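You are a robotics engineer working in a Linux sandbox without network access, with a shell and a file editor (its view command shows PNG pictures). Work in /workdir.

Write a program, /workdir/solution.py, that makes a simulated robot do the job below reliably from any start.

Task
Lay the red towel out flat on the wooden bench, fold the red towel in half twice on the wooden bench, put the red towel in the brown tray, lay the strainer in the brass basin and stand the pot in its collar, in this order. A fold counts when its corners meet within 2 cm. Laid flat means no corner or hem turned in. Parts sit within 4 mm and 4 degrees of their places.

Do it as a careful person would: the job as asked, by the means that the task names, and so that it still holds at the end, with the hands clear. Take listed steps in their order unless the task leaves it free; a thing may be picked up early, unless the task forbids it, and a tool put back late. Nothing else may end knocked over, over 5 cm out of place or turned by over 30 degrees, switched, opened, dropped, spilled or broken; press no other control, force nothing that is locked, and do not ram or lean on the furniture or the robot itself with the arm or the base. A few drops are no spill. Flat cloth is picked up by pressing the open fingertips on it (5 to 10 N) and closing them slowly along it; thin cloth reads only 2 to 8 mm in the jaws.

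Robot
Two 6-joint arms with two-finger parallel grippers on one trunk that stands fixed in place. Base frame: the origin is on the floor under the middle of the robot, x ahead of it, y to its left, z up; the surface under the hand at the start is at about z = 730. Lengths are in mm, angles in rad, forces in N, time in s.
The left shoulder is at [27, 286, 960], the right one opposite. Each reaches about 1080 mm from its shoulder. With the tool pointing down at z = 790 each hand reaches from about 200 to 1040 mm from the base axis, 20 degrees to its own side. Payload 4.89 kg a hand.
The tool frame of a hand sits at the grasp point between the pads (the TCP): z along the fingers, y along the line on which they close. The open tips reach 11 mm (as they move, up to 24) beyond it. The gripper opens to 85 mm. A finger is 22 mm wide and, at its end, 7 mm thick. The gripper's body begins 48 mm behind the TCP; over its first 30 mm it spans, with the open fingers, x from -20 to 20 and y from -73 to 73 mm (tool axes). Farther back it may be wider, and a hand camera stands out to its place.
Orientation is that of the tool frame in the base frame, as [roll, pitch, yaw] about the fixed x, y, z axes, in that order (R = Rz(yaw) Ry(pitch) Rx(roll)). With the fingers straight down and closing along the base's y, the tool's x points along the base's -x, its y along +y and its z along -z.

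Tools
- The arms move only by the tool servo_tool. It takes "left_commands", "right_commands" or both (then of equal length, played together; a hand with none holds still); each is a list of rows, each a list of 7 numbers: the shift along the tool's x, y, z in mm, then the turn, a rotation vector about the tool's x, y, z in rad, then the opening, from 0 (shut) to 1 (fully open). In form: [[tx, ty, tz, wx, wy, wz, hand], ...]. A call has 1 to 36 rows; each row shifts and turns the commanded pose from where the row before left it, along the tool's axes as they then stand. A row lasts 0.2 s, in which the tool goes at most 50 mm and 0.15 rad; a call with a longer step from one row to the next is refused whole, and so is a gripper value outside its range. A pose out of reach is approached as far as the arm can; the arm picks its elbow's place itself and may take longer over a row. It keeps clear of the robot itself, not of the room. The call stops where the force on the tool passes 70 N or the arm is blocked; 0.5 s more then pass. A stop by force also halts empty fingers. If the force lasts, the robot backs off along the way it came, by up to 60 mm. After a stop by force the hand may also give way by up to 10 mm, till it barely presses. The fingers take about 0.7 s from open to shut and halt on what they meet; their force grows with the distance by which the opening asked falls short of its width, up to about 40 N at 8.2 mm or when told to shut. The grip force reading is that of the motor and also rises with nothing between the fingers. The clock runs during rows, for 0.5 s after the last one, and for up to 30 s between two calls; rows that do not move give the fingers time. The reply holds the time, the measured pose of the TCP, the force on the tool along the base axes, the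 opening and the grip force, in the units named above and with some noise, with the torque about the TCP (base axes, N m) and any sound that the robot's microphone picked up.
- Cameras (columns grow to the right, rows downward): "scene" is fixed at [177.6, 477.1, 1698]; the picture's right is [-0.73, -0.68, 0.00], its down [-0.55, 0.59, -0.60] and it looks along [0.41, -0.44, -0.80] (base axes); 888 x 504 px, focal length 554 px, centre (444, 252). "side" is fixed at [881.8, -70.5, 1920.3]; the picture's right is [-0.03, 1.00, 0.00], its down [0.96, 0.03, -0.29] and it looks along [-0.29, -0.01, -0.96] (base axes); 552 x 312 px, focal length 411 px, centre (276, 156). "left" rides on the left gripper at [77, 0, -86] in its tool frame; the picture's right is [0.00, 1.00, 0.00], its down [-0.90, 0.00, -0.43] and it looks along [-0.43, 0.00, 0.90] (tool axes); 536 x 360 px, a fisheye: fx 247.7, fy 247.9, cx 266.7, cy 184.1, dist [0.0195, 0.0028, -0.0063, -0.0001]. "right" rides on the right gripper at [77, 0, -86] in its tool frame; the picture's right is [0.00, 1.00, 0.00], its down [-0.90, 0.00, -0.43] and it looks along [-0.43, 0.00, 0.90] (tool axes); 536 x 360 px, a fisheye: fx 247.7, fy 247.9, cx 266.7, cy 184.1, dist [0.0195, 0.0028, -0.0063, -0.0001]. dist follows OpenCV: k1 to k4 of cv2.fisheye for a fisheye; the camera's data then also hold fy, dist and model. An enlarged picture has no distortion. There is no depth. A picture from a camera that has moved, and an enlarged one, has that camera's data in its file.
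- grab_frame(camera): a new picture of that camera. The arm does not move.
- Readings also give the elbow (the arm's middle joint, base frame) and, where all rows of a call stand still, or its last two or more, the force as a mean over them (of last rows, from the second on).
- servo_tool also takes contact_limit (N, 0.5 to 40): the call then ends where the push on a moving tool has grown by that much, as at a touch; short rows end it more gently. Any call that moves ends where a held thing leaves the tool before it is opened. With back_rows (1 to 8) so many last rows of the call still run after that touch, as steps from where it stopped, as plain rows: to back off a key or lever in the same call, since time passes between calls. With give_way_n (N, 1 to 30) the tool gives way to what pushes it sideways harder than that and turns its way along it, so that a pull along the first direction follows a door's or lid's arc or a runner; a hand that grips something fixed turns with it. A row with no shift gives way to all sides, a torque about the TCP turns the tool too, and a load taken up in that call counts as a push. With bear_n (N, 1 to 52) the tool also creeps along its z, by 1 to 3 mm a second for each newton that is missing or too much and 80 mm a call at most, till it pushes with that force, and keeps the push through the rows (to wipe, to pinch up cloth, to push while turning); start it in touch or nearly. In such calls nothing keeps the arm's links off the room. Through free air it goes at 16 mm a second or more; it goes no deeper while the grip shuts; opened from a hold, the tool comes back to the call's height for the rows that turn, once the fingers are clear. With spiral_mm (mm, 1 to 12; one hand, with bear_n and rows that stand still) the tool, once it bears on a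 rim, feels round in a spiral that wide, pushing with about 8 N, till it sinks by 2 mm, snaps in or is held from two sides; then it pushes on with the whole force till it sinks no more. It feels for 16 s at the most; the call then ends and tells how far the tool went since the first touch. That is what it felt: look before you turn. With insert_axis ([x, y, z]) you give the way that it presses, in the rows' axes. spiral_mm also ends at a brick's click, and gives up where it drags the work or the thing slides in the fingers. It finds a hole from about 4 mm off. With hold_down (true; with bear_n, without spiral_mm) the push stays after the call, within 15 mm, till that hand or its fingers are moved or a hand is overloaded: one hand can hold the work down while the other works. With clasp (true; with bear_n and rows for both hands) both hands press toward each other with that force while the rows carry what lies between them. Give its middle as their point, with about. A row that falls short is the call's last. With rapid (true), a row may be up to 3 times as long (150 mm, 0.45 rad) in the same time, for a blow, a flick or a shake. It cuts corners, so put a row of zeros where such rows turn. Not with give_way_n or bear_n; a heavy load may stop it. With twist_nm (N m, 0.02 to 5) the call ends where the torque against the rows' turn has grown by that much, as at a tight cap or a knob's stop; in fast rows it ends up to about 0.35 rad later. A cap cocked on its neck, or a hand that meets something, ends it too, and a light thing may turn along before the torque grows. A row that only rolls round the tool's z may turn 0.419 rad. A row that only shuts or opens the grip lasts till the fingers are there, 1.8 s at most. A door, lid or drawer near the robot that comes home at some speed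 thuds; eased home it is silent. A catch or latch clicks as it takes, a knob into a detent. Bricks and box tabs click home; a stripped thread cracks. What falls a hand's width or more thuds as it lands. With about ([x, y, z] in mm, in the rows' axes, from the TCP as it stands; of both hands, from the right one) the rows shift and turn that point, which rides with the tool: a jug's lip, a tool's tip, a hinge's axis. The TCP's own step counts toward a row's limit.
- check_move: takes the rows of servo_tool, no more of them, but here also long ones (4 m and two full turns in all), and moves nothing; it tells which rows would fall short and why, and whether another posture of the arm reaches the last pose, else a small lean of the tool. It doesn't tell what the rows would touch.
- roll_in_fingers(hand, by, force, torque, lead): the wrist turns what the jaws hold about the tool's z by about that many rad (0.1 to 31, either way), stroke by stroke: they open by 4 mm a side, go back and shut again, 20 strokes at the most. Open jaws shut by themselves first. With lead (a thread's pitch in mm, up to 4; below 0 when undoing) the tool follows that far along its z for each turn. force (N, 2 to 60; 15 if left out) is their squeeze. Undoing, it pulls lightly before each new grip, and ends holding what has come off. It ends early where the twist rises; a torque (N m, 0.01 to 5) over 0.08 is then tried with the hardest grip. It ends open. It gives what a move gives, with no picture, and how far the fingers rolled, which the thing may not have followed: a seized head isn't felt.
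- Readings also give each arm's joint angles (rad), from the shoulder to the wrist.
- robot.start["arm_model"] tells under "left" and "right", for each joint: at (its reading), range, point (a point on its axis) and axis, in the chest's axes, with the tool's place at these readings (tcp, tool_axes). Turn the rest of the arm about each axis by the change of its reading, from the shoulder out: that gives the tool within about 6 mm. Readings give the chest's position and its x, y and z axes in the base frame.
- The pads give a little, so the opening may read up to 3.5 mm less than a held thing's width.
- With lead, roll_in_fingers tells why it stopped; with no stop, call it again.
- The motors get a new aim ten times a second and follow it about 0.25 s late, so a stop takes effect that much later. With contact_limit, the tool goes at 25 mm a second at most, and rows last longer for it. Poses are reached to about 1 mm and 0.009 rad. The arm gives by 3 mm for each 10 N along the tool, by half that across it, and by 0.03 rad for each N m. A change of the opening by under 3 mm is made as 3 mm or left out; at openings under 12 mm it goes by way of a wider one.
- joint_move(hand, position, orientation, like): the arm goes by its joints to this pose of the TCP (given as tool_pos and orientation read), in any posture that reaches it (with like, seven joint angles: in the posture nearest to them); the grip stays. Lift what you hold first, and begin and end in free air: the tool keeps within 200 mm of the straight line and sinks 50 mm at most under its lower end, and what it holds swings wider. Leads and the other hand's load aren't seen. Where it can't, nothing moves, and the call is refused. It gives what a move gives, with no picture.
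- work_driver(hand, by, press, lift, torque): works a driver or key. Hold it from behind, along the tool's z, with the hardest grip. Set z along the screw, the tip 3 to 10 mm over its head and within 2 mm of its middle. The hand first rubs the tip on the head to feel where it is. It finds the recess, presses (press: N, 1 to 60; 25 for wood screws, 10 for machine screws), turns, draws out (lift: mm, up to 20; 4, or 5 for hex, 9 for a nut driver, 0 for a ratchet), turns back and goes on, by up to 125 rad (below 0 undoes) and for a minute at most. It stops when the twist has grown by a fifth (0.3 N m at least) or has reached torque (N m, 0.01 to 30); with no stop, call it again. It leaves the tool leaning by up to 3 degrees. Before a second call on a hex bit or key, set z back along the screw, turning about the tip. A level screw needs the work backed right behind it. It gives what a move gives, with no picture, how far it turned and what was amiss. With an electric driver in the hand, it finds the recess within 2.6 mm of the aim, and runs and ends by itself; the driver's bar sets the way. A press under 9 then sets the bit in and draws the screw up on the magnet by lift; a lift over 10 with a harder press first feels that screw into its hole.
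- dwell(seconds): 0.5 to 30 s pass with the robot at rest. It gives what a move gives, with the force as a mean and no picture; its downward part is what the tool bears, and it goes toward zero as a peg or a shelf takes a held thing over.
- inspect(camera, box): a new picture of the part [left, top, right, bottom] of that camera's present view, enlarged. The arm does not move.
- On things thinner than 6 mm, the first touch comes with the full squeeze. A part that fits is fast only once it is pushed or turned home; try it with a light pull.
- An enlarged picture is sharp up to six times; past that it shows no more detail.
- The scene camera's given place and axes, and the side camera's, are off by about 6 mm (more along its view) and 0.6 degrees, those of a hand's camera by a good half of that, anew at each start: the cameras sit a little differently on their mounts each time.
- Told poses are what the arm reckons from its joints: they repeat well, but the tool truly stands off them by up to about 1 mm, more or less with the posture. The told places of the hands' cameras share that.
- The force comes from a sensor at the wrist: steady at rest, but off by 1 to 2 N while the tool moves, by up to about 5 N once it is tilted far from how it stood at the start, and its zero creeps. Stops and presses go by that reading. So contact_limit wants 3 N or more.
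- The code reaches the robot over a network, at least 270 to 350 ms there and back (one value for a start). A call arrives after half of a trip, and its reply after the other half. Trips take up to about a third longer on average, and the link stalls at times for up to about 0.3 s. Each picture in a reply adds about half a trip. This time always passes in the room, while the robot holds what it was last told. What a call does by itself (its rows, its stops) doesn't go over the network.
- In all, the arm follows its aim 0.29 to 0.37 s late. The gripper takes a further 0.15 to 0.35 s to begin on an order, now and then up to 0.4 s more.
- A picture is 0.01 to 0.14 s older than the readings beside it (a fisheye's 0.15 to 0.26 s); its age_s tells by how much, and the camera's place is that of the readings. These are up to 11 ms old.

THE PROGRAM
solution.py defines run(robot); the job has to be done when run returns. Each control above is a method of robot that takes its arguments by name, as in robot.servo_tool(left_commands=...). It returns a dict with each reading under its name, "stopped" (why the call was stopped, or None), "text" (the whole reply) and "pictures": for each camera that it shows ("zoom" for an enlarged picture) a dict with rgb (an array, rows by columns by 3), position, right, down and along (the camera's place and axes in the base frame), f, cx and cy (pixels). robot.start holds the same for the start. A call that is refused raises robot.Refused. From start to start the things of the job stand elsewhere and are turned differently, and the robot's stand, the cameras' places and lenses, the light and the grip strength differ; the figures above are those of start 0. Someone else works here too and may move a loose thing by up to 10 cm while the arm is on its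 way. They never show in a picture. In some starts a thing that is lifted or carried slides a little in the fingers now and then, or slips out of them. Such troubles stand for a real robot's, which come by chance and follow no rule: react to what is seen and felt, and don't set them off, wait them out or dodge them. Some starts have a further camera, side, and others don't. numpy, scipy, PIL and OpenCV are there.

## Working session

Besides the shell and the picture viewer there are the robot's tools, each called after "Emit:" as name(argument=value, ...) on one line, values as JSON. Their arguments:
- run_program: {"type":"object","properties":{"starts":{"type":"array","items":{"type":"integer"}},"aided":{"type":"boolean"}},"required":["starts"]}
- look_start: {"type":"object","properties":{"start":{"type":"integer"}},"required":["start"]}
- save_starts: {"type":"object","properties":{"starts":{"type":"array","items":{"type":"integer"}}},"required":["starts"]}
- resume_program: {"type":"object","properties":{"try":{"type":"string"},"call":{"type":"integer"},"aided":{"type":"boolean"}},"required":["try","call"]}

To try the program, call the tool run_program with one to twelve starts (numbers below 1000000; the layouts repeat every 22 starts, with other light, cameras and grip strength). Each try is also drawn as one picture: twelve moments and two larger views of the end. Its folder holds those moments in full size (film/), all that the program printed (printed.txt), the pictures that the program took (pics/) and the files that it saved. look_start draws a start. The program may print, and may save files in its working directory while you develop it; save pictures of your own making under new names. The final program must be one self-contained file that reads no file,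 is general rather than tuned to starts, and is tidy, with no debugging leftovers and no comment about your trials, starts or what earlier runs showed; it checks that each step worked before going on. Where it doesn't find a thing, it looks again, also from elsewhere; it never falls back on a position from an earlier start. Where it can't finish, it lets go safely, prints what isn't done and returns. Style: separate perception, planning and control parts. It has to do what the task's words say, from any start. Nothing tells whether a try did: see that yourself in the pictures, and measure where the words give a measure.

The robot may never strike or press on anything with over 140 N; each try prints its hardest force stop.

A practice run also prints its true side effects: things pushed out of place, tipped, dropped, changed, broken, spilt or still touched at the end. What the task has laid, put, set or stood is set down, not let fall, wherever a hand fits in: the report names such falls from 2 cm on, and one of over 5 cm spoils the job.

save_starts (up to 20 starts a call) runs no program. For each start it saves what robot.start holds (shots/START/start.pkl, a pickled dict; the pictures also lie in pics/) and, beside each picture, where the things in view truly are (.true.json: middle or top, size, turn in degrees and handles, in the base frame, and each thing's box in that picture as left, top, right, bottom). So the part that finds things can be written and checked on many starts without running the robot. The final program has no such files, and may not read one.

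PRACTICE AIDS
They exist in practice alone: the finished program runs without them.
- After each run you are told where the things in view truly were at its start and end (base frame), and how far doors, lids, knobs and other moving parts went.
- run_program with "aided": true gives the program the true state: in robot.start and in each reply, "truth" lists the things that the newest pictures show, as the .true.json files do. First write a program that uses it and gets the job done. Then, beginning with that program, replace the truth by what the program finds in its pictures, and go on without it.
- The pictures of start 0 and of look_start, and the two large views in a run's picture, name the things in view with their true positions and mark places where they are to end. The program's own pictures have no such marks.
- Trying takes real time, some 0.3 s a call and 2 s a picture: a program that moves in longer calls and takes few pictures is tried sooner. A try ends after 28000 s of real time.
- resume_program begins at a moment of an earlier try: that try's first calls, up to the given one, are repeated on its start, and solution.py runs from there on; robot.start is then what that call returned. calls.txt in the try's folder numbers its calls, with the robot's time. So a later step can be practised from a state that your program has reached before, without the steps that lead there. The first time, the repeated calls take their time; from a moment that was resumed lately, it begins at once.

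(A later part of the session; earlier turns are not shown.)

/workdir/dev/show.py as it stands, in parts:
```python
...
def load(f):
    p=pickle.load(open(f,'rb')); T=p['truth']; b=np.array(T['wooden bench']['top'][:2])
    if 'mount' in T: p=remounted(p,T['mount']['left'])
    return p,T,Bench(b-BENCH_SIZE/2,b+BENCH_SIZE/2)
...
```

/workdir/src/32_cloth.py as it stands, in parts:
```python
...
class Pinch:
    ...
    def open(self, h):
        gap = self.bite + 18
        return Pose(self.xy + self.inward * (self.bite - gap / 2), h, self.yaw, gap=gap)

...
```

```bash
cd /workdir && cat src/40_control.py src/42_eyes.py src/44_scene.py
```

```text
# ---------------------------------------------------------------------------
# Control
# ---------------------------------------------------------------------------

def retry(times, step, recover):
    for remaining in reversed(range(times)):
        try:
            return step()
        except Trouble:
            recover()
            if not remaining:
                raise


class Arms:
    def __init__(self, robot, bench=None):
        self.robot, self.bench = robot, bench
        self.reading = robot.start
        self.aim = {}
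        for hand in HANDS:
            xy = np.array(self.reading[hand + '_tool_pos'][:2])
            self.aim[hand] = Pose(xy, 0.0, easy_yaw(hand, xy), gap=min(self.opening(hand), FULL_GAP))

    def opening(self, hand):
        return self.reading[hand + '_finger_gap']

    def holds(self, hand, width):
        self.reading = self.robot.dwell(seconds=1.0)
        return self.opening(hand) > width

    def force(self, hand):
        return np.array(self.reading[hand + '_wrist_force'])

    def pose(self, hand):
        axes = Rotation.from_euler('xyz', self.reading[hand + '_orientation']).as_matrix()
        tcp = np.array(self.reading[hand + '_tool_pos'])
        pose = self.aim[hand].but(yaw=easy_yaw(hand, tcp[:2])).with_axes(axes)
        return pose.shifted(tcp - pose.tcp())

    def poses(self, hands=HANDS):
        return {hand: self.pose(hand) for hand in hands}

    def waypoints(self, legs):
        way = {hand: [self.pose(hand)] for hand in HANDS if any(hand in leg.goals for leg in legs)}
        for leg in legs:
            goals = {hand: within_reach(hand, goal, self.bench) for hand, goal in leg.goals.items()}
            ends = {hand: (poses[-1], goals.get(hand, poses[-1])) for hand, poses in way.items()}
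            count = leg.rows
            for start, goal in ends.values():
                change = goal.vector() - start.vector()
                count = max(count, np.linalg.norm(change[:3]) / leg.step, dist(start.tcp(), goal.tcp()) / max(leg.step, 45),
                            (abs(change[3]) + np.hypot(*change[4:6])) / 0.14)
            count = int(np.ceil(count))
            for hand, (start, goal) in ends.items():
                way[hand] += [start.toward(goal, (k + 1) / count) for k in range(count)]
        return way

    @staticmethod
    def row(start, goal):
        back = start.axes().T
        turn = Rotation.from_matrix(back @ goal.axes()).as_rotvec()
        opening = 0.0 if goal.squeeze else np.clip(goal.gap / FULL_GAP, 0, 1)
        return [float(v) for v in (*back @ (goal.tcp() - start.tcp()), *turn, opening)]

    def can_go(self, legs):
        rows = {}
        for hand, poses in self.waypoints(legs).items():
            poses = [poses[int(k)] for k in np.linspace(0, len(poses) - 1, 25)]
            rows[hand + '_commands'] = list(map(self.row, poses, poses[1:]))
        return 'every row is in reach' in self.robot.check_move(**rows)['text']

    def go(self, *legs, **options):
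        """Play the legs. Returns whether a touch that was asked for ended them."""
        way = self.waypoints([leg if isinstance(leg, Leg) else Leg(leg) for leg in legs])
        for first in range(0, max(map(len, way.values())) - 1, 36):
            part = {hand: poses[first:first + 37] for hand, poses in way.items()}
            rows = {hand + '_commands': list(map(self.row, poses, poses[1:])) for hand, poses in part.items()}
            try:
                self.reading = self.robot.servo_tool(**rows, **options)
            except self.robot.Refused as refusal:
                raise Trouble(f'a move was refused: {refusal}') from refusal
            stopped = self.reading['stopped']
            short = 'out of reach' in self.reading['text']
            self.aim.update({hand: poses[0 if stopped or short else -1] for hand, poses in part.items()})
            if stopped and 'as much as was asked' in stopped:
                return True
            if short or stopped:
                raise Trouble(stopped or 'a pose was out of reach')
        return False

    def press(self, poses, newtons):
        """Set the fingertips down on the bench; returns the poses that push with that force."""
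        free = {hand: self.force(hand)[2] for hand in poses}
        self.go(Leg(alter(poses, h=12), step=30), Leg(alter(poses, h=0.5), step=6))
        return {hand: pose.but(h=self.pose(hand).h + 0.3 * (self.force(hand)[2] - free[hand] - newtons))
                for hand, pose in poses.items()}


class Eyes:
    """The hand cameras. mount holds how far each sits off its told place: a shift, then a turn."""

    def __init__(self, robot, arms):
        self.robot, self.arms = robot, arms
        self.mount = {hand: np.zeros(6) for hand in HANDS}
        self.first = {hand: (robot.start['pictures'][hand], arms.pose(hand)) for hand in HANDS}

    def finished(self, hand, picture):
        return dict(remounted(picture, self.mount[hand]), clear=clear_of_fingers(picture, self.arms.pose(hand)))

    def shift(self, hand, by):
        """Correct the camera's place by this much in the base frame, as the hand now stands."""
        picture, then = self.first[hand]
        axes = np.array([picture['right'], picture['down'], picture['along']])
        self.mount[hand][:3] += axes @ then.axes() @ self.arms.pose(hand).axes().T @ by

    def frame(self, hand):
        return self.finished(hand, self.robot.grab_frame(camera=hand)['pictures'][hand])

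    def close_up(self, hand, points):
        """An enlarged picture that takes in these points."""
        (picture, then), now = self.first[hand], self.arms.pose(hand)
        pixels = project(picture, then.tcp() + (points - now.tcp()) @ now.axes() @ then.axes().T)
        size = np.array(picture['rgb'].shape[1::-1])
        low = np.clip(pixels.min(0), [60, 0], size - [120, 60])
        high = np.clip(pixels.max(0), low + 60, size - [60, 0])
        reply = self.robot.inspect(camera=hand, box=[int(v) for v in (*low, *high)])
        return self.finished(hand, reply['pictures']['zoom'])


class Scene:
    """Where the bench, the tray and the brass parts were last seen."""

    def __init__(self, arms, eyes):
        self.arms, self.eyes = arms, eyes
        self.bench, self.tray, self.parts = None, None, {}

    def search(self, hand, poses, finders):
        """Look from one pose after another, till each of the finders has found its thing."""
        found = dict.fromkeys(finders)
        for pose in poses:
            self.arms.go({hand: pose})
            picture = self.eyes.frame(hand)
            found = {name: found[name] or finder(picture) for name, finder in finders.items()}
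            if all(found.values()):
                return found
        raise Trouble('not in sight: the ' + ', the '.join(name for name in found if not found[name]))

    def over_bench(self, *places):
        return [eye_pose(self.bench.low + place[:2], 400, place[2]) for place in places]

    def find_bench(self):
        poses = [eye_pose(np.array(xy), 480, lean=-0.3) for xy in ((430, 330), (380, 120), (520, 540))]
        self.bench = self.arms.bench = self.search('left', poses, {'bench': find_bench})['bench']

    def find_tray(self):
        poses = self.over_bench((140, 350, 0), (250, 500, 0), (260, 300, -1))
        self.tray = self.search('right', poses, {'tray': partial(find_tray, bench=self.bench)})['tray']

    def find_towel(self):
        poses = self.over_bench((300, 1020, 0), (300, 760, 0), (520, 950, 0))
        return self.search('left', poses, {'towel': partial(find_towel, bench=self.bench, res=2.0)})['towel']

    def find_parts(self, *parts):
        poses = self.over_bench((380, 350, 0), (470, 330, -1.3), (300, 480, 0), (480, 560, -1.3))
        finders = {part.name: partial(spot_part, bench=self.bench, part=part) for part in parts}
        self.parts.update(self.search('right', poses, finders))

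    def survey(self):
        self.find_bench()
        self.find_parts(BASIN, STRAINER, POT)
        self.find_tray()

    def clearance(self, xy):
        return np.min([thing.clearance(xy) for thing in (self.tray, *self.parts.values())], 0)
```

```bash
cd /workdir && cat src/50_towel.py src/70_run.py; cat dev/e30.py dev/setup.py dev/rs.sh dev/mk.sh
```

```text
# ---------------------------------------------------------------------------
# The job: the towel
# ---------------------------------------------------------------------------

class TowelWork:
    def __init__(self, arms, eyes, scene):
        self.arms, self.eyes, self.scene, self.bench = arms, eyes, scene, scene.bench
        self.spot = self.last_held = work_spot(scene.bench, scene.tray, scene.parts.values())
        self.parked = {hand: Pose(self.spot + [-60, SIDE[hand] * 470], 250) for hand in HANDS}

    def look_from(self, xy, yaw=0.0):
        self.arms.go({'left': eye_pose(xy, 500, yaw), 'right': self.parked['right']})
        return find_towel(self.eyes.close_up('left', circle(xy, 330)), self.bench)

    def look(self):
        towel = self.look_from(self.spot) or self.look_from(self.scene.find_towel().middle)
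        for yaw in (0.0, np.pi / 2, -np.pi / 2):
            if towel and not towel.whole:
                towel = self.look_from((towel.outline.min(0) + towel.outline.max(0)) / 2, yaw)
        if not towel:
            raise Trouble('the towel is not in sight')
        return towel

    def calibrate(self, towel):
        """Seen from one place with the hand turned half round, the towel shifts by twice the camera's error."""
        first, second = (self.look_from(towel.middle, yaw) for yaw in (-np.pi / 2, np.pi / 2))
        if first and second and first.whole and second.whole and dist(first.middle, second.middle) < 36:
            self.eyes.shift('left', np.r_[first.middle - second.middle, 0] / 2)

    def let_go(self, hands):
        self.arms.go(*letting_go(self.arms.poses(hands)))

    def recover(self):
        """Set down whatever is still held, and get the hands off the cloth."""
        arms = self.arms
        poses = {hand: pose for hand, pose in arms.poses().items() if arms.opening(hand) < 15 or pose.h < 40}
        if poses:
            shift = self.spot - np.mean([pose.xy for pose in poses.values()], 0)
            if any(pose.h > 40 for pose in poses.values()):
                arms.go({hand: pose.but(xy=pose.xy + shift, h=35, lean=(0, 0), gap=0.0) for hand, pose in poses.items()})
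            self.let_go(poses)

    def hand_for(self, xy):
        return 'right' if stretch('left', Pose(xy, 0.0)) > 770 else 'left'

    def take(self, pinches):
        arms = self.arms
        above = {hand: pinch.open(110) for hand, pinch in pinches.items()}
        arms.go({**self.parked, **above})
        down = arms.press(above, 8)
        arms.go(down, Leg({hand: pinch.shut(down[hand].h) for hand, pinch in pinches.items()}, rows=8),
                {hand: pinch.shut(8) for hand, pinch in pinches.items()})
        if any(arms.opening(hand) <= 1.0 for hand in pinches):
            raise Trouble('the cloth was not caught')

    def trail(self, tip):
        pinch = Pinch(tip.xy, tip.inward).turned(0.0)
        hand = self.hand_for(tip.xy)
        self.take({hand: pinch})
        self.arms.go({hand: pinch.shut(120)}, *trail_path(hand, np.minimum(self.spot, self.bench.high - 310)))
        self.last_held = self.arms.pose(hand).xy
        self.let_go([hand])

    def span(self):
        return dist(*(pose.xy for pose in self.arms.poses().values()))

    def spread(self, towel, tips):
        arms, plan = self.arms, Spread([Pinch(tip.xy, tip.inward) for tip in tips], self.spot, towel.middle)
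        self.take(plan.pinches)
        arms.go(alter(arms.poses(), h=90), plan.raised())
        arms.go(plan.stretched(), contact_limit=4)
        arms.go(*plan.laid(self.span()))
        self.let_go(HANDS)

    def turn_over(self, sheet):
        arms, plan = self.arms, Spread(hem_to_turn(sheet), self.spot, sheet.towel.middle)
        self.take(plan.pinches)
        arms.go(alter(arms.poses(), h=90), *plan.laid(self.span() + 12))
        self.let_go(HANDS)

    def unfold(self, towel):
        towel.tips = [tip for tip in towel.tips if self.scene.clearance(tip.xy) > 45]
        hem, ends = best_hem(towel), far_ends(towel)
        if hem or dist(ends[0].xy, ends[1].xy) > DIAGONAL:
            self.spread(towel, hem or ends)
        else:
            self.trail(max(towel.tips, key=lambda tip: dist(tip.xy, self.last_held) + 150 * max(0, tip.cornerness - 0.15)))

    def smooth(self, strokes):
        for hand in HANDS:
            legs = [leg for stroke in strokes if self.hand_for(stroke.stand) == hand for leg in stroke.legs(hand)]
            if legs:
                self.arms.go({**self.parked, **alter(legs[0].goals, h=100)}, *legs)

    def ready_to_fold(self, sheet):
        return sheet.worst < 10 and abs(sheet.axes[1][1]) > 0.95 and dist(sheet.towel.middle, self.spot) < 60

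    def smooth_out(self, towel):
        """Stroke out the flaps for as long as that helps: those that lie underneath stay."""
        sheet = read_sheet(towel)
        for again in range(4):
            if not sheet or not sheet.flaps:
                break
            before, flaps = sheet, sheet.flaps[:4]
            strokes = [stroke for flap in flaps for stroke in strokes_for(flap, again)]
            self.smooth([stroke for stroke in strokes if self.scene.clearance(stroke.ends()).min() > 35])
            towel = self.look()
            sheet = read_sheet(towel)
            helped = sheet and before.missing - sheet.missing > 0.3 * sum(flap.depth for flap in flaps)
            if sheet and (sheet.worst < 8 or not (helped or (sheet.worst < 24 and not again))):
                break
        return towel

    def lay_flat(self):
        turned = False
        for _ in range(14):
            try:
                towel = self.look()
                sheet = read_sheet(towel)
                if sheet and (turned or sheet.worst < 35):
                    towel = self.smooth_out(towel)
                    sheet = read_sheet(towel)
                if sheet and self.ready_to_fold(sheet):
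                    return sheet
                turned = sheet is not None
                self.turn_over(sheet) if sheet else self.unfold(towel)
            except Trouble:
                self.recover()
        raise Trouble('the towel would not lie flat')

    def fold(self, corners, axis, layers):
        arms = self.arms
        for plan in ways_to_fold(corners, axis, layers):
            if arms.can_go([Leg(alter(plan.poses(0), h=110)), Leg(plan.poses(0)), *plan.legs(), *letting_go(plan.ends)]):
                self.take(plan.pinches)
                arms.go(*plan.legs())
                self.let_go(HANDS)
                self.look()
                self.smooth(list(map(sweeping, plan.curls)))
                self.look()
                self.smooth([easing(curl.xy, curl.outward) for curl in plan.curls])
                return plan, self.look()
        raise Trouble('the towel lies where it cannot be folded')

    def stow(self, packet, opening):
        arms, scene = self.arms, self.scene
        sides = packet.corners().mean(1)
        plan = Stowing(sides[np.argmin(sides @ opening)], sides.mean(0))
        self.take({'right': plan.pinch})
        arms.go(*plan.carried(scene.tray))
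        scene.tray = find_tray(self.eyes.frame('right'), self.bench) or scene.tray
        arms.go(*plan.laid(scene.tray))
        self.let_go(['right'])
        arms.go({'right': eye_pose(scene.tray.xy, 400)})
        self.eyes.close_up('right', circle(scene.tray.xy, 220))

    def do(self):
        self.calibrate(self.look())
        self.calibrate(self.lay_flat().towel)
        _, half = self.fold(self.lay_flat().corners(), 1, 1)
        plan, packet = self.fold(half.corners(), 0, 2)
        self.stow(packet, plan.curls[0].outward)


def run(robot):
    arms = Arms(robot)
    eyes = Eyes(robot, arms)
    scene = Scene(arms, eyes)
    scene.survey()
    TowelWork(arms, eyes, scene).do()
    brass = BrassWork(arms, eyes, scene)
    brass.stack(STRAINER)
    brass.stack(POT)
def run(robot):
    w = setup(robot, MOUNT); a = w.arms; t = w.look(); sheet = read_sheet(t)
    p = Spread(hem_to_turn(sheet), w.spot, t.middle); w.take(p.pinches)
    span = w.span(); L = 255; x = -130
    a.go(alter(a.poses(), h=90))
    if MODE == 'shallow':
        a.go(Leg(p.both(p.hanging, x + 420, L + 45, span)), Leg(p.both(p.hanging, x + 420, L + 35, span), rows=4),
             Leg(p.both(p.hanging, x + 210, L - 40, span), step=18))
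    else:
        a.go(Leg(p.both(p.hanging, x + 60, L + 70, span)), Leg(p.both(p.hanging, x + 60, L + 70, span), rows=3))
        a.go(Leg(p.both(p.hanging, x + 120, L + 70, span), step=31), Leg(p.both(p.hanging, x + 330, L + 40, span), step=72), Leg(p.both(p.hanging, x + 170, L - 110, span), step=75), rapid=True)
    a.go(Leg(p.both(p.landing, x + 25, 22, span), step=30), Leg(p.both(p.landing, x, 10, span), step=20))
    w.let_go(HANDS); w.look()
def setup(robot, mount=None):
    T = SPY.truth
    if 'wooden bench' not in T: pic('left', None, 'cal')
    bx, by, _ = T['wooden bench']['top']; bench = Bench([bx, by]-BENCH_SIZE/2, [bx, by]+BENCH_SIZE/2)
    a = Arms(robot, bench); eyes = Eyes(robot, a); scene = Scene(a, eyes); scene.bench = bench
    t = T.get('brown tray', {'centre': [bx-270, by-250], 'yaw': -90}); scene.tray = Tray(np.array(t['centre'][:2]), np.radians(t['yaw']+90))
    scene.parts['basin'] = BASIN.put(np.array(T.get('brass basin', {'centre': [bx-40, by-180, 755]})['centre']), (0, 0))
    if mount is not None: eyes.mount['left'][:3] = mount
    SPY.tag = 'look'
    return TowelWork(a, eyes, scene)
def sc(p, r=170, tag='sc'):
    P = SPY.start['pictures']['scene']; px = project(P, np.array(p, float)); k = r * P['f'] / dist(p, P['position'])
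    pic('scene', [max(0, px[0]-k), max(0, px[1]-k), min(887, px[0]+k), min(503, px[1]+k)], tag)
def near(w, xy, yaw, hand='left', d=130, lean=.55):
    a = w.arms; P = Pose(np.zeros(2), 0, yaw, lean*direction(yaw))
    ray = P.axes() @ unit([-.12, 0, 1]); P = P.shifted(np.array([*xy, 735]) - (d+75)*ray - P.camera())
    a.go({hand: P.but(h=P.h+60)}, {hand: P}); SPY.tag = 'z'; return w.eyes.close_up(hand, circle(xy, 45, 5))
#!/bin/bash
# rs.sh RUN exp.py : build with that run's left mount
cd /workdir
python3 - "$1" > dev/_m.py <<'PY'
import sys,glob,pickle
print('MOUNT =', pickle.load(open(sorted(glob.glob(f'/workdir/runs/{sys.argv[1]}/p*.pkl'))[-1],'rb'))['truth']['mount']['left'][:3].round(2).tolist())
PY
shift; dev/mk.sh dev/_m.py dev/setup.py "$@"
#!/bin/bash
cd /workdir; cat src/*.py "$@" dev/debug.py > solution.py; python3 -m py_compile solution.py
```

```bash
cd /workdir && cat src/21_bench.py src/24_brass.py src/34_stack.py
```

```text
# ---------------------------------------------------------------------------
# Perception: the bench and the tray
# ---------------------------------------------------------------------------

@dataclass
class Bench:
    low: np.ndarray
    high: np.ndarray


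def find_bench(picture):
    """The bench by its near left corner: wood within it, floor beyond. None if that is not in view."""
    view = Map(picture, picture['position'][:2] - 400, picture['position'][:2] + 400, res=4.0, h=0.0)
    warmth = view.red + view.yellow + 0.3 * view.light
    levels = np.percentile(warmth[view.seen], [15, 90])
    wood = np.sign(warmth - levels.mean()) * view.seen
    within = np.cumsum(np.cumsum(wood[::-1], 0)[::-1], 1)
    cell = np.unravel_index(np.argmax(within), within.shape)
    if 2 * within[cell] - wood.sum() < 0.6 * view.seen.sum() or not 5 < min(cell) <= max(cell) < len(wood) - 5:
        return None
    low = view.place(cell) + [10, -10 - BENCH_SIZE[1]]
    return Bench(low, low + BENCH_SIZE)


@dataclass
class Tray:
    xy: np.ndarray
    yaw: float
    SIZE = np.array([230.0, 290.0])
    RIM = 22.0

    def axes(self):
        return direction(self.yaw + np.array([0, np.pi / 2]))

    def clearance(self, xy):
        """How far these points are outside the tray."""
        return (abs((xy - self.xy) @ self.axes().T) - self.SIZE / 2).max(-1)


def find_tray(picture, bench):
    view = Map(picture, bench.low - 30, bench.high, res=2.0, h=Tray.RIM)
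    light, _, yellow = view.wood()
    dark = (light - view.light) + 3 * (yellow - view.yellow) > 0.9
    matches = {yaw: view.best_match(dark, Tray(np.zeros(2), yaw).clearance) for yaw in np.arange(-0.8, 0.8, 0.02)}
    yaw = max(matches, key=lambda yaw: matches[yaw][0])
    score, xy = matches[yaw]
    return Tray(xy, yaw) if score > 0.5 else None


# ---------------------------------------------------------------------------
# Perception: the brass parts
# ---------------------------------------------------------------------------

@dataclass(frozen=True)
class Part:
    """A round part. profile: radius and height from the foot up; seat and grip: the heights at
    which it bears the next part and to which the fingertips go; upset: its tilt when it has fallen."""
    name: str
    profile: tuple
    seat: float = 0.0
    grip: float = 0.0
    upset: float = 0.0
    foot: tuple = (0.0, 0.0, 0.0)
    lean: tuple = (0.0, 0.0)

    @property
    def height(self):
        return self.profile[-1][1]

    @property
    def radius(self):
        return max(self.profile)[0]

    @property
    def middle(self):
        return self.on_axis(max(self.profile)[1])

    @property
    def xy(self):
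        return self.middle[:2]

    def place(self, points):
        return self.foot + points @ swing(self.lean).T

    def on_axis(self, height):
        return self.place(np.array([0, 0, height]))

    def clearance(self, xy):
        return np.linalg.norm(xy - self.xy, axis=-1) - self.radius

    def put(self, middle, lean):
        part = replace(self, lean=np.array(lean, float))
        return replace(part, foot=part.foot + (middle - part.middle))

    def seated_in(self, base):
        return replace(self, foot=base.on_axis(base.seat), lean=base.lean)

    def rings(self):
        profile = np.vstack([np.linspace(a, b, int(dist(a, b) / 4) + 1, endpoint=False)
                             for a, b in zip(self.profile, self.profile[1:])] + [self.profile[-1]])
        return np.array([circle(np.zeros(2), radius, height - BENCH_Z, 90) for radius, height in profile])

    def surface(self):
        return self.place(np.vstack(self.rings()))


BASIN = Part('basin', ((56.8, 0), (61.5, 6.9), (68.1, 27.3), (69.2, 40)), seat=32)
STRAINER = Part('strainer', ((64, 0), (65.2, 2.8), (28.6, 2.8), (28.6, 18)), seat=3, grip=5, upset=0.35)
POT = Part('pot', ((23.2, 0), (25.2, 16.3), (35.6, 30.3), (39.9, 44.2), (36.5, 58.9), (21, 73.8), (20.7, 88.6),
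                   (26.9, 96)), grip=71, upset=1.5)


def spot_part(picture, bench, part):
    """The part roughly where a picture from above shows it, or None."""
    h = max(part.profile)[1] + 4
    view = Map(picture, bench.low, bench.high, 2.0, h)
    brass = ndimage.binary_fill_holes((view.yellow > view.wood()[2] + 0.25) | (view.rgb[..., 1] > 228))
    score, xy = view.best_match(brass, part.put(np.zeros(3), (0, 0)).clearance)
    return part.put(at_height(xy, h), (0, 0)) if score > 0.55 else None


def upsets(part):
    """The ways in which a part that has fallen about there may lie."""
    h = 3 + part.radius * np.sin(part.upset)
    return [part.put(at_height(part.xy, h), part.upset * way) for way in direction(np.arange(0, 6.2, np.pi / 6))]


def silhouette(part, picture):
    """The part's points that make its outline in a picture: in its own frame, in pixels, and the way out there."""
    rings = part.rings()
    pixels = project(picture, part.place(rings))
    outward = unit(np.roll(pixels, 1, 1) - np.roll(pixels, -1, 1))[..., ::-1] * [1, -1]
    outward *= np.sign((outward * (pixels - pixels.mean(1, keepdims=True))).sum(-1, keepdims=True))
    fine = (pixels - pixels.min((0, 1))) * 980 / np.ptp(pixels, axis=(0, 1)).max() + 10.5
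    body = np.zeros((1000, 1000), np.uint8)
    for band in zip(fine, fine[1:]):
        cv2.fillConvexPoly(body, cv2.convexHull(np.vstack(band).astype(np.int32)), 1)
    column, row = np.moveaxis((fine + 2 * outward).astype(int), -1, 0)
    keep = (body[row, column] == 0) & sees(picture, pixels + 4 * outward) & sees(picture, pixels - 4 * outward)
    return rings[keep], pixels[keep], outward[keep]


def brass_edges(picture, pixels, outward, reach):
    """How far outward of these pixels, within reach, the brass ends, and whether it is seen to end at all."""
    yellow = colour_layers(picture['rgb'])[2]
    yellow = np.clip(yellow - np.percentile(yellow[picture['clear'] > 0], 40), 0.08, 0.45)
    steps = np.arange(-reach - 3, reach + 3.1, 0.5)
    line = (pixels[:, None] + steps[:, None] * outward[:, None]).astype(np.float32)

    def slope(layer, blur):
        return ndimage.gaussian_filter1d(cv2.remap(layer, line, None, cv2.INTER_LINEAR), blur, axis=1, order=1)

    fall = -slope(yellow, 3) * sees(picture, line + 3 * outward[:, None]) * (1 - 0.4 * abs(steps) / steps[-1])
    rough = steps[np.argmax(fall, 1)]
    change = (slope(picture['rgb'].astype(np.float32), 1.5) ** 2).sum(-1) * (abs(steps - rough[:, None]) < 3.1)
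    return (change ** 2 @ steps) / ((change ** 2).sum(1) + 1e-9), fall.max(1) > 0.015


def match_outline(part, picture, reach):
    """Points of the part's outline, the pixels where the brass ends near them, and the way out in mm a pixel."""
    size = dist(picture['position'], part.on_axis(part.height / 2)) / picture['f']
    points, pixels, outward = silhouette(part, picture)
    if len(points) < 20:
        raise Trouble(f'the {part.name} is out of view')
    offset, found = brass_edges(picture, pixels, outward, reach / size)
    return points, pixels + offset[:, None] * outward, size * outward * found[:, None]


@dataclass
class Fit:
    """share: how much of the part's outline the pictures bear out."""
    part: Part
    share: float
    mount: np.ndarray = None


def fit_part(part, pictures, with_mount=False):
    """Move the part till its outline lies on the brass in all pictures; with_mount, the camera on its hand too."""
    leeway = np.array([10, 10, 3, 0.1, 0.1] + with_mount * [3.5, 3.5, 3.5, 0.006, 0.006, 0.006])

    def state(change):
        views = [remounted(picture, change[5:]) for picture in pictures] if with_mount else pictures
        return part.put(part.middle + change[:3], part.lean + change[3:5]), views

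    def misses(change):
        moved, views = state(change)
        return [((project(view, moved.place(points)) - edge) * outward).sum(1)
                for view, (points, edge, outward) in zip(views, matches)]

    def cost(change, outlier):
        return np.r_[outlier * np.arctan(np.concatenate(misses(change)) / outlier), change / leeway]

    change = np.zeros(len(leeway))
    for reach in (14, 14, 7, 3, 2):
        moved, views = state(change)
        matches = [match_outline(moved, view, reach) for view in views]
        change = optimize.least_squares(cost, change, args=(reach / 3,), x_scale=leeway, max_nfev=15).x
    share = min(((abs(miss) < 1) & outward.any(1)).mean() for miss, (_, _, outward) in zip(misses(change), matches))
    return Fit(state(change)[0], share, change[5:])


def still_there(part, picture):
    return match_outline(part, picture, 5)[2].any(1).mean() > 0.4


def fit_collar(strainer, pictures):
    """The strainer shifted to where the bright rim of its collar is; in the basin it has no outline of its own."""
    shifts = np.stack(np.meshgrid(*[np.arange(-8, 8.1, 0.8)] * 3), -1).reshape(-1, 3)
    rings = np.array([circle(np.zeros(2), radius, strainer.height - BENCH_Z, 36) for radius in (24.9, 27.3, 29.7)])
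    ridge = np.zeros(len(shifts))
    for picture in pictures:
        pixels = project(picture, strainer.place(rings)[:, None] + shifts[:, None])
        inner, rim, outer = ndimage.map_coordinates(colour_layers(picture['rgb'])[0], pixels.T[::-1], order=1).T
        ridge += np.clip(rim - np.maximum(inner, outer), 0, 0.25).mean(1)
    return Fit(replace(strainer, foot=strainer.foot + shifts[np.argmax(ridge)]), 4 * ridge.max() / len(pictures))


# ---------------------------------------------------------------------------
# Planning: the brass parts
# ---------------------------------------------------------------------------

def place_of(part, basin):
    strainer = STRAINER.seated_in(basin)
    return strainer if part.name == strainer.name else part.seated_in(strainer)


def in_line(part, others, yaw):
    """By how many mm the other parts reach into a slanting view of this one."""
    line = part.xy + np.outer([-90, 90], direction(yaw))
    return sum(max(0, part.radius + 10 - other.clearance(line).min()) for other in others)


def side_views(part, others, bench):
    """Two poses of the right hand that see the part at a slant, clearly and about square to each other."""
    middle = part.on_axis(part.height / 2)
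    slant = 0.75 + (middle[2] - BENCH_Z) / 350
    poses = [eye_pose(middle[:2], 290 * np.cos(slant), yaw, slant, slant - 0.45).shifted([0, 0, middle[2] - BENCH_Z])
             for yaw in np.arange(-2.2, 0.9, 0.2)]

    def cost(pair):
        unfit = sum(abs(overreach('right', pose)) + (pose.yaw > 0.1 and pose.camera()[1] < bench.low[1] + 200)
                    for pose in pair)
        return 1000 * unfit + sum(in_line(part, others, pose.yaw) for pose in pair) + 60 * np.cos(pair[0].yaw - pair[1].yaw) ** 2

    return min(combinations(poses, 2), key=cost)


def grip_pose(part, others):
    """The open fingers round the part's top, along its axis."""
    yaw = min(np.arange(-1.8, 0.9, 0.2), key=lambda yaw: in_line(part, others, yaw) + 5 * abs(yaw + 0.4))
    x, y, z = part.on_axis(part.grip)
    return Pose(np.array([x, y]), z - BENCH_Z, yaw, part.lean, 80.0)


def carried(part, start, end):
    """Where a held part is once the hand has gone from start to end."""
    turn = end.axes() @ start.axes().T
    return replace(part, foot=end.tcp() + turn @ (part.foot - start.tcp()),
                   lean=start.with_axes(turn @ swing(part.lean) @ TOOL_DOWN).lean)


def pose_to_set(part, pose, goal):
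    """The pose in which the hand that now holds the part would hold it like goal."""
    turned = pose.tipped(np.subtract(goal.lean, part.lean))
    return turned.shifted(goal.foot - carried(part, pose, turned).foot)


def round_about(pose):
    """The pose, then those close round it, for a part that stops on the rim of its place."""
    ways = direction(np.pi / 3 * np.array([0, 3, 1, 4, 2, 5]))
    return [pose, *(pose.shifted(pose.axes()[:, :2] @ (3.5 * way)) for way in ways)]


def way_round(start, goal, radius, others):
    """Places by way of which a load of this radius passes the other parts."""
    line, places = np.linspace(start, goal, 30)[3:-3], []
    for other in others:
        nearest = line[np.argmin(other.clearance(line))]
        lacking = radius + 22 - other.clearance(nearest)
        if lacking > 0:
            places.append(nearest + lacking * unit(nearest - other.xy))
    return places


def righting(pot):
    """The grip across the lip of a pot that lies on its side, then the poses that turn it upright in the air."""
    x, y, z = pot.on_axis(pot.height)
    footward, tilt = unit(pot.lean), np.hypot(*pot.lean)
    plans = []
    for angle, flip, turn in product((0.9, 1.15), (-np.pi, 0, np.pi), np.arange(-3, 3.1, 0.5)):
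        grip = Pose(np.array([x, y]), z - BENCH_Z, heading(footward) + flip, (tilt - angle) * footward, 80.0).backed(-17)
        poses = [pose_to_set(pot, grip, pot.put(at_height(pot.xy, 66), share * pot.lean)) for share in (1, 0.7, 0.35, 0)]
        last, spin = poses[-1], Rotation.from_euler('z', turn).as_matrix()
        plans.append([grip, *poses, last.but(yaw=last.yaw + turn, lean=spin[:2, :2] @ last.lean)])

    def cost(poses):
        unfit = sum(abs(overreach('right', pose)) + (abs(wrist_roll('right', pose)) > 2.85) for pose in poses)
        return 10 * unfit + 0.2 * abs(poses[-1].yaw - poses[-2].yaw) + np.hypot(*poses[-1].lean)

    return min(plans, key=cost)
```

```bash
cd /workdir && cat src/60_brass.py; cat dev/debug.py dev/ed.py dev/show.py dev/raw.py dev/t_c2.py dev/calls.sh dev/e27.py dev/e28.py dev/e26.py
```

```text
# ---------------------------------------------------------------------------
# The job: the brass parts
# ---------------------------------------------------------------------------

class BrassWork:
    """The right hand does all of this."""

    def __init__(self, arms, eyes, scene):
        self.arms, self.eyes, self.scene, self.parts = arms, eyes, scene, scene.parts

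    def pose(self):
        return self.arms.pose('right')

    def go(self, *poses, step=44.0, rows=1, **options):
        return self.arms.go(*(Leg({'right': pose}, step, rows) for pose in poses), **options)

    def others(self, *parts):
        return [other for other in self.parts.values() if all(other.clearance(part.xy) > 0 for part in parts)]

    def pictures_of(self, part):
        pictures, middle = [], part.on_axis(part.height / 2)
        for pose in side_views(part, self.others(part), self.scene.bench):
            self.go(pose)
            pictures.append(self.eyes.close_up('right', middle + 1.5 * (part.surface() - middle)))
        return pictures

    def measured(self, part, pictures, least=0.4, may_be_upset=False):
        best = fit_part(part, pictures)
        if best.share < least and may_be_upset:
            best = max((fit_part(guess, pictures) for guess in upsets(part)), key=lambda fit: fit.share)
        if best.share < least:
            raise Trouble(f'the {part.name} is not where it was')
        return best.part

    def hover(self, grip):
        """Bring the open hand near this grip and take a picture from there."""
        over = grip.backed(55)
        self.go(over.but(h=max(over.h, 145)), over)
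        return self.eyes.frame('right')

    def calibrate(self):
        strainer = self.parts['strainer']
        pictures = [*self.pictures_of(strainer), self.hover(grip_pose(strainer, self.others(strainer)))]
        self.go(self.pose().but(h=145))
        fit = fit_part(strainer, pictures, with_mount=True)
        if fit.share < 0.5 or np.linalg.norm(fit.mount[:3]) > 20:
            raise Trouble('the strainer is not where it was')
        self.parts['strainer'], self.eyes.mount['right'] = fit.part, fit.mount

    def grip(self, part, pose):
        width = 2 * part.profile[-1][0]
        if self.go(pose, step=5, contact_limit=6):
            raise Trouble(f'the fingers met the {part.name} from above')
        self.go(pose.but(gap=width), pose.but(gap=width, squeeze=True), rows=3)
        if abs(self.arms.opening('right') - width) > 5:
            raise Trouble(f'the {part.name} was not caught')

    def lift(self, part, z):
        """Raise the held part till its foot is at z, and level it. Returns where it then is."""
        start = self.pose()
        goal = replace(part, foot=np.array([*part.foot[:2], z]), lean=np.zeros(2))
        self.go(start.shifted([0, 0, (z - part.foot[2]) / 2]), pose_to_set(part, start, goal), step=20)
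        return carried(part, start, self.pose())

    def carry(self, part, pose, others):
        start = self.pose()
        places = [*way_round(start.xy, pose.xy, part.radius, others), pose.xy]
        self.go(*(start.but(xy=xy) for xy in places), pose, step=25)

    def lower(self, pose):
        if not self.go(pose, step=3, contact_limit=5):
            raise Trouble('there is nothing to set the part on')

    def let_go(self):
        pose = self.pose().but(gap=80.0, squeeze=False)
        self.go(pose.backed(5), rows=4)
        self.go(pose.backed(50), pose.backed(50).but(h=max(pose.h + 50, 145)))

    def stand_up(self, pot):
        grip, *turning = righting(pot)
        self.measured(pot, [self.hover(grip)])
        self.grip(pot, grip)
        self.go(*(pose.but(gap=self.pose().gap, squeeze=True) for pose in turning), step=20)
        self.lower(self.pose().shifted([0, 0, -35]))
        self.let_go()

    def held_above(self, part, z):
        """Lift the part and see how it sits in the fingers. One picture cannot tell a slight lean."""
        seen = self.measured(self.lift(part, z), [self.eyes.frame('right')])
        if np.hypot(*seen.lean) < 0.07:
            seen = seen.put(seen.middle, (0, 0))
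        return self.lift(seen, z) if seen.foot[2] < z - 5 else seen

    def set_into(self, part, base, others):
        depth = base.height - base.seat
        held = self.held_above(part, base.surface()[:, 2].max() + 4 + part.height - part.grip)
        seated = pose_to_set(held, self.pose(), part.seated_in(base))
        self.carry(part, seated.backed(depth + 6), others)
        if not still_there(self.parts['basin'], self.eyes.frame('right')):
            raise Trouble('the basin is not where it was')
        for pose in round_about(seated):
            self.go(pose.backed(depth + 6), step=5)
            self.lower(pose.backed(-7))
            if self.pose().h < seated.h + depth / 2:
                return self.let_go()
            self.go(self.pose().backed(6), step=5)
        raise Trouble(f'the {part.name} would not go into the {base.name}')

    def check_seat(self, part):
        """Look at the part in its place. If it sits askew, grip it again."""
        basin = self.parts['basin']
        pictures = self.pictures_of(basin if part is STRAINER else place_of(part, basin))
        goal = place_of(part, self.measured(basin, pictures, 0.2))
        fit = (fit_collar if part is STRAINER else fit_part)(goal, pictures)
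        if fit.share < 0.2:
            raise Trouble(f'the {part.name} is not seen in its place')
        self.parts[part.name] = fit.part
        if dist(fit.part.foot, goal.foot) > 3.2 or dist(fit.part.lean, goal.lean) > 0.06:
            grip = grip_pose(fit.part, [])
            self.hover(grip)
            self.grip(part, grip)
            raise Trouble(f'the {part.name} sits askew')

    def try_to_stack(self, part):
        self.scene.find_parts(*{BASIN, part, POT})
        if not self.eyes.mount['right'].any():
            self.calibrate()
        pictures = self.pictures_of(self.parts['basin'])
        basin = self.parts['basin'] = self.measured(self.parts['basin'], pictures)
        base = basin if part is STRAINER else fit_collar(place_of(STRAINER, basin), pictures).part
        pictures = self.pictures_of(self.parts[part.name])
        loose = self.measured(self.parts[part.name], pictures, may_be_upset=True)
        if np.hypot(*loose.lean) > 0.8:
            self.stand_up(loose)
            raise Trouble(f'the {part.name} had fallen over')
        grip, others = grip_pose(loose, self.others(loose)), self.others(loose, base)
        loose = self.measured(loose, [*pictures, self.hover(grip)])
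        self.grip(loose, grip)
        taken = self.pose()
        try:
            self.set_into(loose, base, others)
            self.check_seat(part)
        except Trouble:
            if self.pose().squeeze and self.arms.holds('right', 20):
                self.go(self.pose().backed(25), step=10)
                self.carry(part, taken.backed(35), others)
                self.lower(taken.backed(-15))
            raise

    def stack(self, part):
        retry(7, partial(self.try_to_stack, part), self.let_go)



# ---- development hooks ----
import pickle, time
class Spy:
    def __init__(s, robot):
        s.r = robot; s.start = robot.start; s.Refused = robot.Refused; s.n = 0; s.truth = {}; s.state = robot.start; s.tag = ''; s.log = open('log.txt', 'w'); s.t0 = time.time(); s.note(robot.start)
        for cam in ('left', 'right', 'scene'):
            if cam not in s.start.setdefault('pictures', {}):
                o = robot.grab_frame(camera=cam); s.start['pictures'].update(o['pictures'])
                for t in o.get('truth') or []: s.truth[t['name']] = t
        if 'left_tool_pos' not in s.start:
            o = robot.dwell(seconds=.5); s.start.update({k: v for k, v in o.items() if k != 'pictures'})
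    def note(s, o):
        for t in o.get('truth') or []: s.truth[t['name']] = t
        if 'left_tool_pos' in o: s.state = o
        for k, p in (o.get('pictures') or {}).items():
            if o is s.start: break
            s.n += 1
            pickle.dump(dict(p, truth=dict(s.truth), state={k: v for k, v in s.state.items() if k not in ('pictures', 'truth')}), open(f'p{s.n:03d}_{s.tag}.pkl', 'wb'))
            t = s.truth.get('red towel', {})
            s.say(f'pic {s.n} {s.tag}', np.array(t.get('own_corners', []), int).tolist(), t.get('lies_open'), t.get('top_z'))
        return o
    def say(s, *a): print(*a, file=s.log, flush=True)
    def __getattr__(s, name):
        def call(**k):
            o = s.note(getattr(s.r, name)(**k))
            if name == 'servo_tool':
                ex = ' | '.join(l[:260] for l in o['text'].split('\n') if not l.startswith(('left_', 'right_', 'time', 'chest', 'left joints', 'right joints', 'truth')))
                s.say(f"  [{time.time()-s.t0:.0f}] t={o['time']}", *[f"{h[0]} {np.round(np.array(o[h+'_tool_pos'])-[0,0,730],1).tolist()} F{o[h+'_wrist_force']} g{o[h+'_finger_gap']}" for h in HANDS if h+'_commands' in k], ex)
            if name == 'servo_tool' and 'reach' in o['text']: s.say('   joints', o['left_joint angles'], o['right_joint angles'])
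            if name == 'check_move': s.say('check', o['text'][:400].replace('\n', ' | '))
            return o
        return call
_run = run
def run(robot):
    global SPY
    SPY = Spy(robot)
    try: _run(SPY)
    except Exception as e:
        import traceback; SPY.say(traceback.format_exc()); print('EXC', repr(e)[:150])
def corners(): return np.array(SPY.truth['red towel']['own_corners'])
def pic(cam, box=None, tag=''):
    SPY.tag = tag
    o = SPY.grab_frame(camera=cam) if box is None else SPY.inspect(camera=cam, box=[int(v) for v in box])
    return next(iter(o['pictures'].values()))
def _tagged(cls, names):
    for n in names:
        def mk(f, n):
            def g(self, *a, **k):
                SPY.tag = n; SPY.say('==', n)
                try: return f(self, *a, **k)
                except Trouble as e: SPY.tag = n+'X'; SPY.say('!!', n, e); raise
            return g
        if hasattr(cls, n): setattr(cls, n, mk(getattr(cls, n), n))
_tagged(TowelWork, ['trail', 'spread', 'smooth', 'turn_over', 'fold', 'stow'])

_tagged(BrassWork, ['try_to_stack', 'calibrate', 'grip', 'set_into', 'check_seat', 'stand_up'])
_tagged(Scene, ['find_bench', 'find_tray', 'find_parts'])
_NAMES = {'basin': 'brass basin', 'strainer': 'brass strainer', 'pot': 'brass water pot'}
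def _fit(f):
    def g(part, pictures, **k):
        r = f(part, pictures, **k); q = r.part; t = SPY.truth.get(_NAMES[q.name]); c = q.on_axis(q.height/2)
        SPY.say('fit', q.name, len(pictures), c.round(1), 'lean', np.degrees(q.lean).round(1), 'dfoot', (q.foot-part.foot).round(1), 'share %.2f' % r.share, t and ((c-t['centre']).round(1).tolist(), t['tilt']))
        return r
    return g
fit_part, fit_collar = _fit(fit_part), _fit(fit_collar)

_ei = Eyes.__init__
def _eyes_init(self, *a): _ei(self, *a); SPY.truth['mount'] = self.mount
Eyes.__init__ = _eyes_init
_tagged(TowelWork, ['calibrate', 'recover'])
def _bench(f):
    def g(self):
        f(self); b = self.bench
        SPY.truth.setdefault('wooden bench', {'top': [*(b.low + b.high) / 2, 730]})
    return g
Scene.find_bench = _bench(Scene.find_bench)
def sub(f, a, b):
    f = '/workdir/src/' + f
    s = open(f).read(); assert s.count(a) == 1, (f, a, s.count(a)); open(f, 'w').write(s.replace(a, b))
def between(f, a, b, new):
    f = '/workdir/src/' + f
    s = open(f).read(); assert s.count(a) == 1, (f, a, s.count(a)); i = s.index(a); j = s.index(b, i + 1) if b else len(s); open(f, 'w').write(s[:i] + new + s[j:])
import sys,glob,os,pickle
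for f in sorted(glob.glob('/workdir/src/*.py')): exec(open(f).read())
sys.path.insert(0,'/workdir/dev')
from mont import mont
def load(f):
    p=pickle.load(open(f,'rb')); T=p['truth']; b=np.array(T['wooden bench']['top'][:2])
    if 'mount' in T: p=remounted(p,T['mount']['left'])
    return p,T,Bench(b-BENCH_SIZE/2,b+BENCH_SIZE/2)
def draw(f, half=int(os.environ.get("HALF",270)), extra=None):
    p,T,bench=load(f); t=find_towel(p,bench)
    im=t.view.rgb[...,::-1].copy(); px=lambda q: tuple(int(round(v)) for v in (np.array(q[:2])-t.view.low)[::-1])
    cv2.polylines(im,[np.round((t.outline-t.view.low)[:,::-1]).astype(np.int32)],True,(255,255,0),1)
    tw=T.get('red towel',{})
    for i,k in enumerate(tw.get('own_corners',[])): cv2.circle(im,px(k),7,(255,0,0) if i%2 else (255,0,255),2)
    for k in (t.tips if t.share<.72 else []):
        cv2.circle(im,px(k.xy),3,(0,255,0),-1); cv2.putText(im,f'{k.hems[0]*10:.0f},{k.hems[1]*10:.0f}'.replace('-0','0'),px(k.xy-k.inward*22+[6,-16]),0,.6,(0,0,0),2)
    sh=read_sheet(t)
    if sh:
        for fl in sh.flaps: cv2.arrowedLine(im,px(fl.xy-fl.outward*(fl.depth+14)),px(fl.xy+fl.outward*fl.depth),(255,255,255),2); cv2.putText(im,f'{fl.depth:.0f}',px(fl.xy+fl.outward*(fl.depth+14)+[6,-10]),0,.7,(255,0,0),2)
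    if extra: extra(im,px,t,bench)
    c=px((t.outline.min(0)+t.outline.max(0))/2)
    return cv2.getRectSubPix(im,(2*half,int(1.7*half)),c), f"{f.split('/')[-2][4:]} {os.path.basename(f)[1:-4]} a{t.share*100:.0f} o{tw.get('lies_open')} z{tw.get('top_z',730)-730:.0f}"
if __name__=='__main__':
    r=[draw(f) for f in sys.argv[3:]]
    cv2.imwrite('/workdir/dev/m.png',mont([x[0] for x in r],int(sys.argv[1]),int(sys.argv[2]),labels=[x[1] for x in r]))
import sys,pickle,cv2,os
sys.path.insert(0,'/workdir/dev')
from mont import mont
fs=sys.argv[3:]
cv2.imwrite('/workdir/dev/m.png',mont([pickle.load(open(f,'rb'))['rgb'][...,::-1].copy() for f in fs],int(sys.argv[1]),int(sys.argv[2]),labels=[f.split('/')[-2][:3]+f.split('/')[-2][9:]+' '+os.path.basename(f)[1:-4] for f in fs]))
exec(open('/workdir/dev/show.py').read().split("def draw")[0])
ims=[];lab=[]
for f in sys.argv[1:]:
    p,T,b=load(f); t=find_towel(p,b); s=read_sheet(t); K=np.array(T['red towel']['own_corners']); C=s.corners()
    print(f[5:22], (s.cloth.min(0)).round(), (s.size-s.cloth.max(0)).round())
    for e in np.ndindex(2,2):
        c=C[e]+18*unit(t.middle-C[e]); m=Map(p,c-45,c+45,.4); im=m.rgb[...,::-1].copy(); px=lambda q: tuple(int(v) for v in ((np.array(q[:2])-m.low)/.4)[::-1])
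        cv2.polylines(im,[((t.outline-m.low)/.4)[:,::-1].astype(np.int32)],True,(255,255,0),1)
        i=min(range(4),key=lambda i:dist(K[i,:2],c)); cv2.circle(im,px(K[i]),4,(255,0,0) if i%2 else (255,0,255),1); cv2.circle(im,px(C[e]),3,(0,255,0),-1)
        ims.append(im); lab.append(f"{f[14:22]} z{K[i,2]-730:.0f} d{s.flap_at(s.size*e).depth:.0f}")
cv2.imwrite('/workdir/dev/m.png',mont(ims,8,225,labels=lab))
#!/bin/bash
# picture number -> call number
for d in "$@"; do echo -n "$d: "; paste -d= <(ls /workdir/runs/$d/p*.pkl | xargs -n1 basename | sed 's/.pkl//;s/^p0*//') <(grep -E 'inspect|grab_frame' /workdir/runs/$d/calls.txt | awk '{print $1}') | tr '\n' ' '; echo; done
def run(robot):
    w = setup(robot, MOUNT); a = w.arms; t = w.look(); s = read_sheet(t); C = s.corners().reshape(4, 2)
    ideal = [min(C, key=lambda c: dist(c, k[:2])) for k in corners()]
    inw = [unit(np.sign(s.axes @ (t.middle - c)) @ s.axes) for c in ideal]
    def st(tag, ks):
        sc([*t.middle, 735], 260, 'x'); K = corners(); print(tag, *[f"{k}: in {(K[k,:2]-ideal[k])@inw[k]:.0f} side {(K[k,:2]-ideal[k])@perp(inw[k]):.0f} z {K[k,2]-730:.0f} |" for k in ks], SPY.truth['red towel']['top_z'])
    def pinch(who, bite, gap, hold=0):
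        P = {h: Pinch(ideal[k], inw[k], bite).turned(easy_yaw(h, ideal[k])) for h, k in who.items()}
        above = {h: p.open(60) for h, p in P.items()}; a.go({**w.parked, **above}); down = a.press(above, 8)
        end = {h: Pose(p.xy + p.inward * (bite - gap / 2), down[h].h, p.yaw, gap=gap) for h, p in P.items()}
        a.go(down, Leg(end, rows=8)); st(f' in jaws {[a.opening(h) for h in who]}', who.values())
        if hold: robot.dwell(seconds=hold)
        a.go(alter(end, h=8), Leg(alter(end, h=8, gap=24.), rows=2), alter(end, h=70, gap=24.)); st(f'pinch {bite} {gap} {hold}', who.values())
    who = {'left': 2, 'right': 3}
    st('start', range(4))
    pinch(who, 32, 0); pinch(who, 32, 0, 15); pinch(who, 45, 0)
    w.smooth([sweeping(Flap(ideal[k], -inw[k], 45)) for k in (2, 3)]); st('sweep', (2, 3))
    w.smooth([easing(ideal[1], -inw[1])]); st('ease', (1,))
    w.smooth([Stroke(ideal[1] + 54 * inw[1], -inw[1], np.r_[14:51:6, 50, 50, 44:9:-6, 10])]); st('ease10', (1,))
    w.look()
def run(robot):
    w = setup(robot, MOUNT); a = w.arms; t = w.look(); k = int(np.argmax(corners()[:, 2]))
    def st(tag):
        global c, ins
        t = w.look(); s = read_sheet(t); K = corners()
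        c = min(s.corners().reshape(4, 2), key=lambda c: dist(c, K[k, :2])); ins = np.sign(s.axes @ (t.middle - c))[:, None] * s.axes
        print(tag, k, ((K[k,:2]-c)@ins.T).round(), K[k,2]-730, SPY.truth['red towel']['top_z'])
    def view():
        o = -unit(ins.sum(0)); near(w, c - 20 * o, wrap(heading(o) + np.pi / 2, np.pi), d=90, lean=.9); SPY.tag = 'look'
    st('start'); view()
    for op in OPS:
        d = unit(ins.sum(0))
        if op in 'xy':
            u, v = ins if op == 'x' else ins[::-1]
            w.smooth([Stroke(c + 66 * u + 6 * v, -u, np.linspace(14, 76, 10))])
        if op == 'd': w.smooth([sweeping(Flap(c, -d, 45))])
        if op == 'e': w.smooth([Stroke(c + 54 * d, -d, np.r_[14:47:6, 46, 46, 40:3:-6, 4])])
        st(op)
    view()
def rel():
    K = corners(); b = K[np.argmin(K[:, 2])]; return (K[np.argsort(K[:, 2])] - [b[0], b[1], 730]).astype(int).tolist()
def run(robot):
    w = setup(robot, MOUNT); a = w.arms; t = w.look()
    plan = ways_to_fold(t.corners(), 0, 2)[0]
    w.take(plan.pinches); print([a.opening(h) for h in HANDS], corners().astype(int).tolist())
    a.go(*plan.legs()); c = corners().mean(0); sc(c, 60); print(rel())
    w.let_go(HANDS); w.look(); sc(c, 60); print(rel())
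    w.smooth(list(map(sweeping, plan.curls))); w.look(); sc(c, 60); print(rel())
```

```bash
cd /workdir && cat dev/_o.py; ls runs | tail -30; python3 - <<'E'
import glob,pickle,numpy as np,re
for d in sorted(glob.glob('runs/037_*')):
    ms=[]
    for f in sorted(glob.glob(d+'/p*.pkl'))[::3]:
        m=pickle.load(open(f,'rb'))['truth']['mount']['left'][:3].round(1).tolist()
        if not ms or ms[-1]!=m: ms.append(m)
    sp=[]
    for l in open(d+'/log.txt'):
        if 'as much as' in l and ' l [' in l and ' r [' in l:
            a,b=[np.array(eval(x)) for x in re.findall(r' [lr] (\[[^\]]*\])',l)]; sp.append(int(np.linalg.norm(a-b)))
    print(d,ms,sp)
E
```

```text
MODE='fling'
033_start101
033_start102
033_start103
033_start104
033_start105
033_start106
033_start107
033_start108
033_start54
034_start0
035_start0
036_start102
036_start108
037_start110
037_start111
037_start114
037_start115
037_start117
037_start120
037_start125
037_start129
038_start117
039_start117
040_start120
041_start129
042_start129
043_start5
044_start111
045_start111
046_start111
runs/037_start110 [[0.0, 0.0, 0.0], [3.8, -2.4, -0.8]] [406, 416]
runs/037_start111 [[0.0, 0.0, 0.0], [1.9, 4.9, 1.6]] [341]
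runs/037_start114 [[0.0, 0.0, 0.0], [0.2, 2.1, 0.7]] [525, 544, 295]
runs/037_start115 [[0.0, 0.0, 0.0], [2.3, 1.3, 0.5], [2.3, 1.7, 0.6]] [377, 532, 389]
runs/037_start117 [[0.0, 0.0, 0.0], [6.3, 1.6, 0.5], [6.5, 2.3, 0.7]] [422]
runs/037_start120 [[0.0, 0.0, 0.0], [-2.4, 1.3, 0.4], [-2.0, 0.4, 0.1]] [361, 396]
runs/037_start125 [[0.0, 0.0, 0.0], [-0.8, -5.5, -1.8]] [476, 419]
runs/037_start129 [[0.0, 0.0, 0.0], [0.7, 3.2, 1.1], [0.9, 3.7, 1.2]] [517, 378]
```

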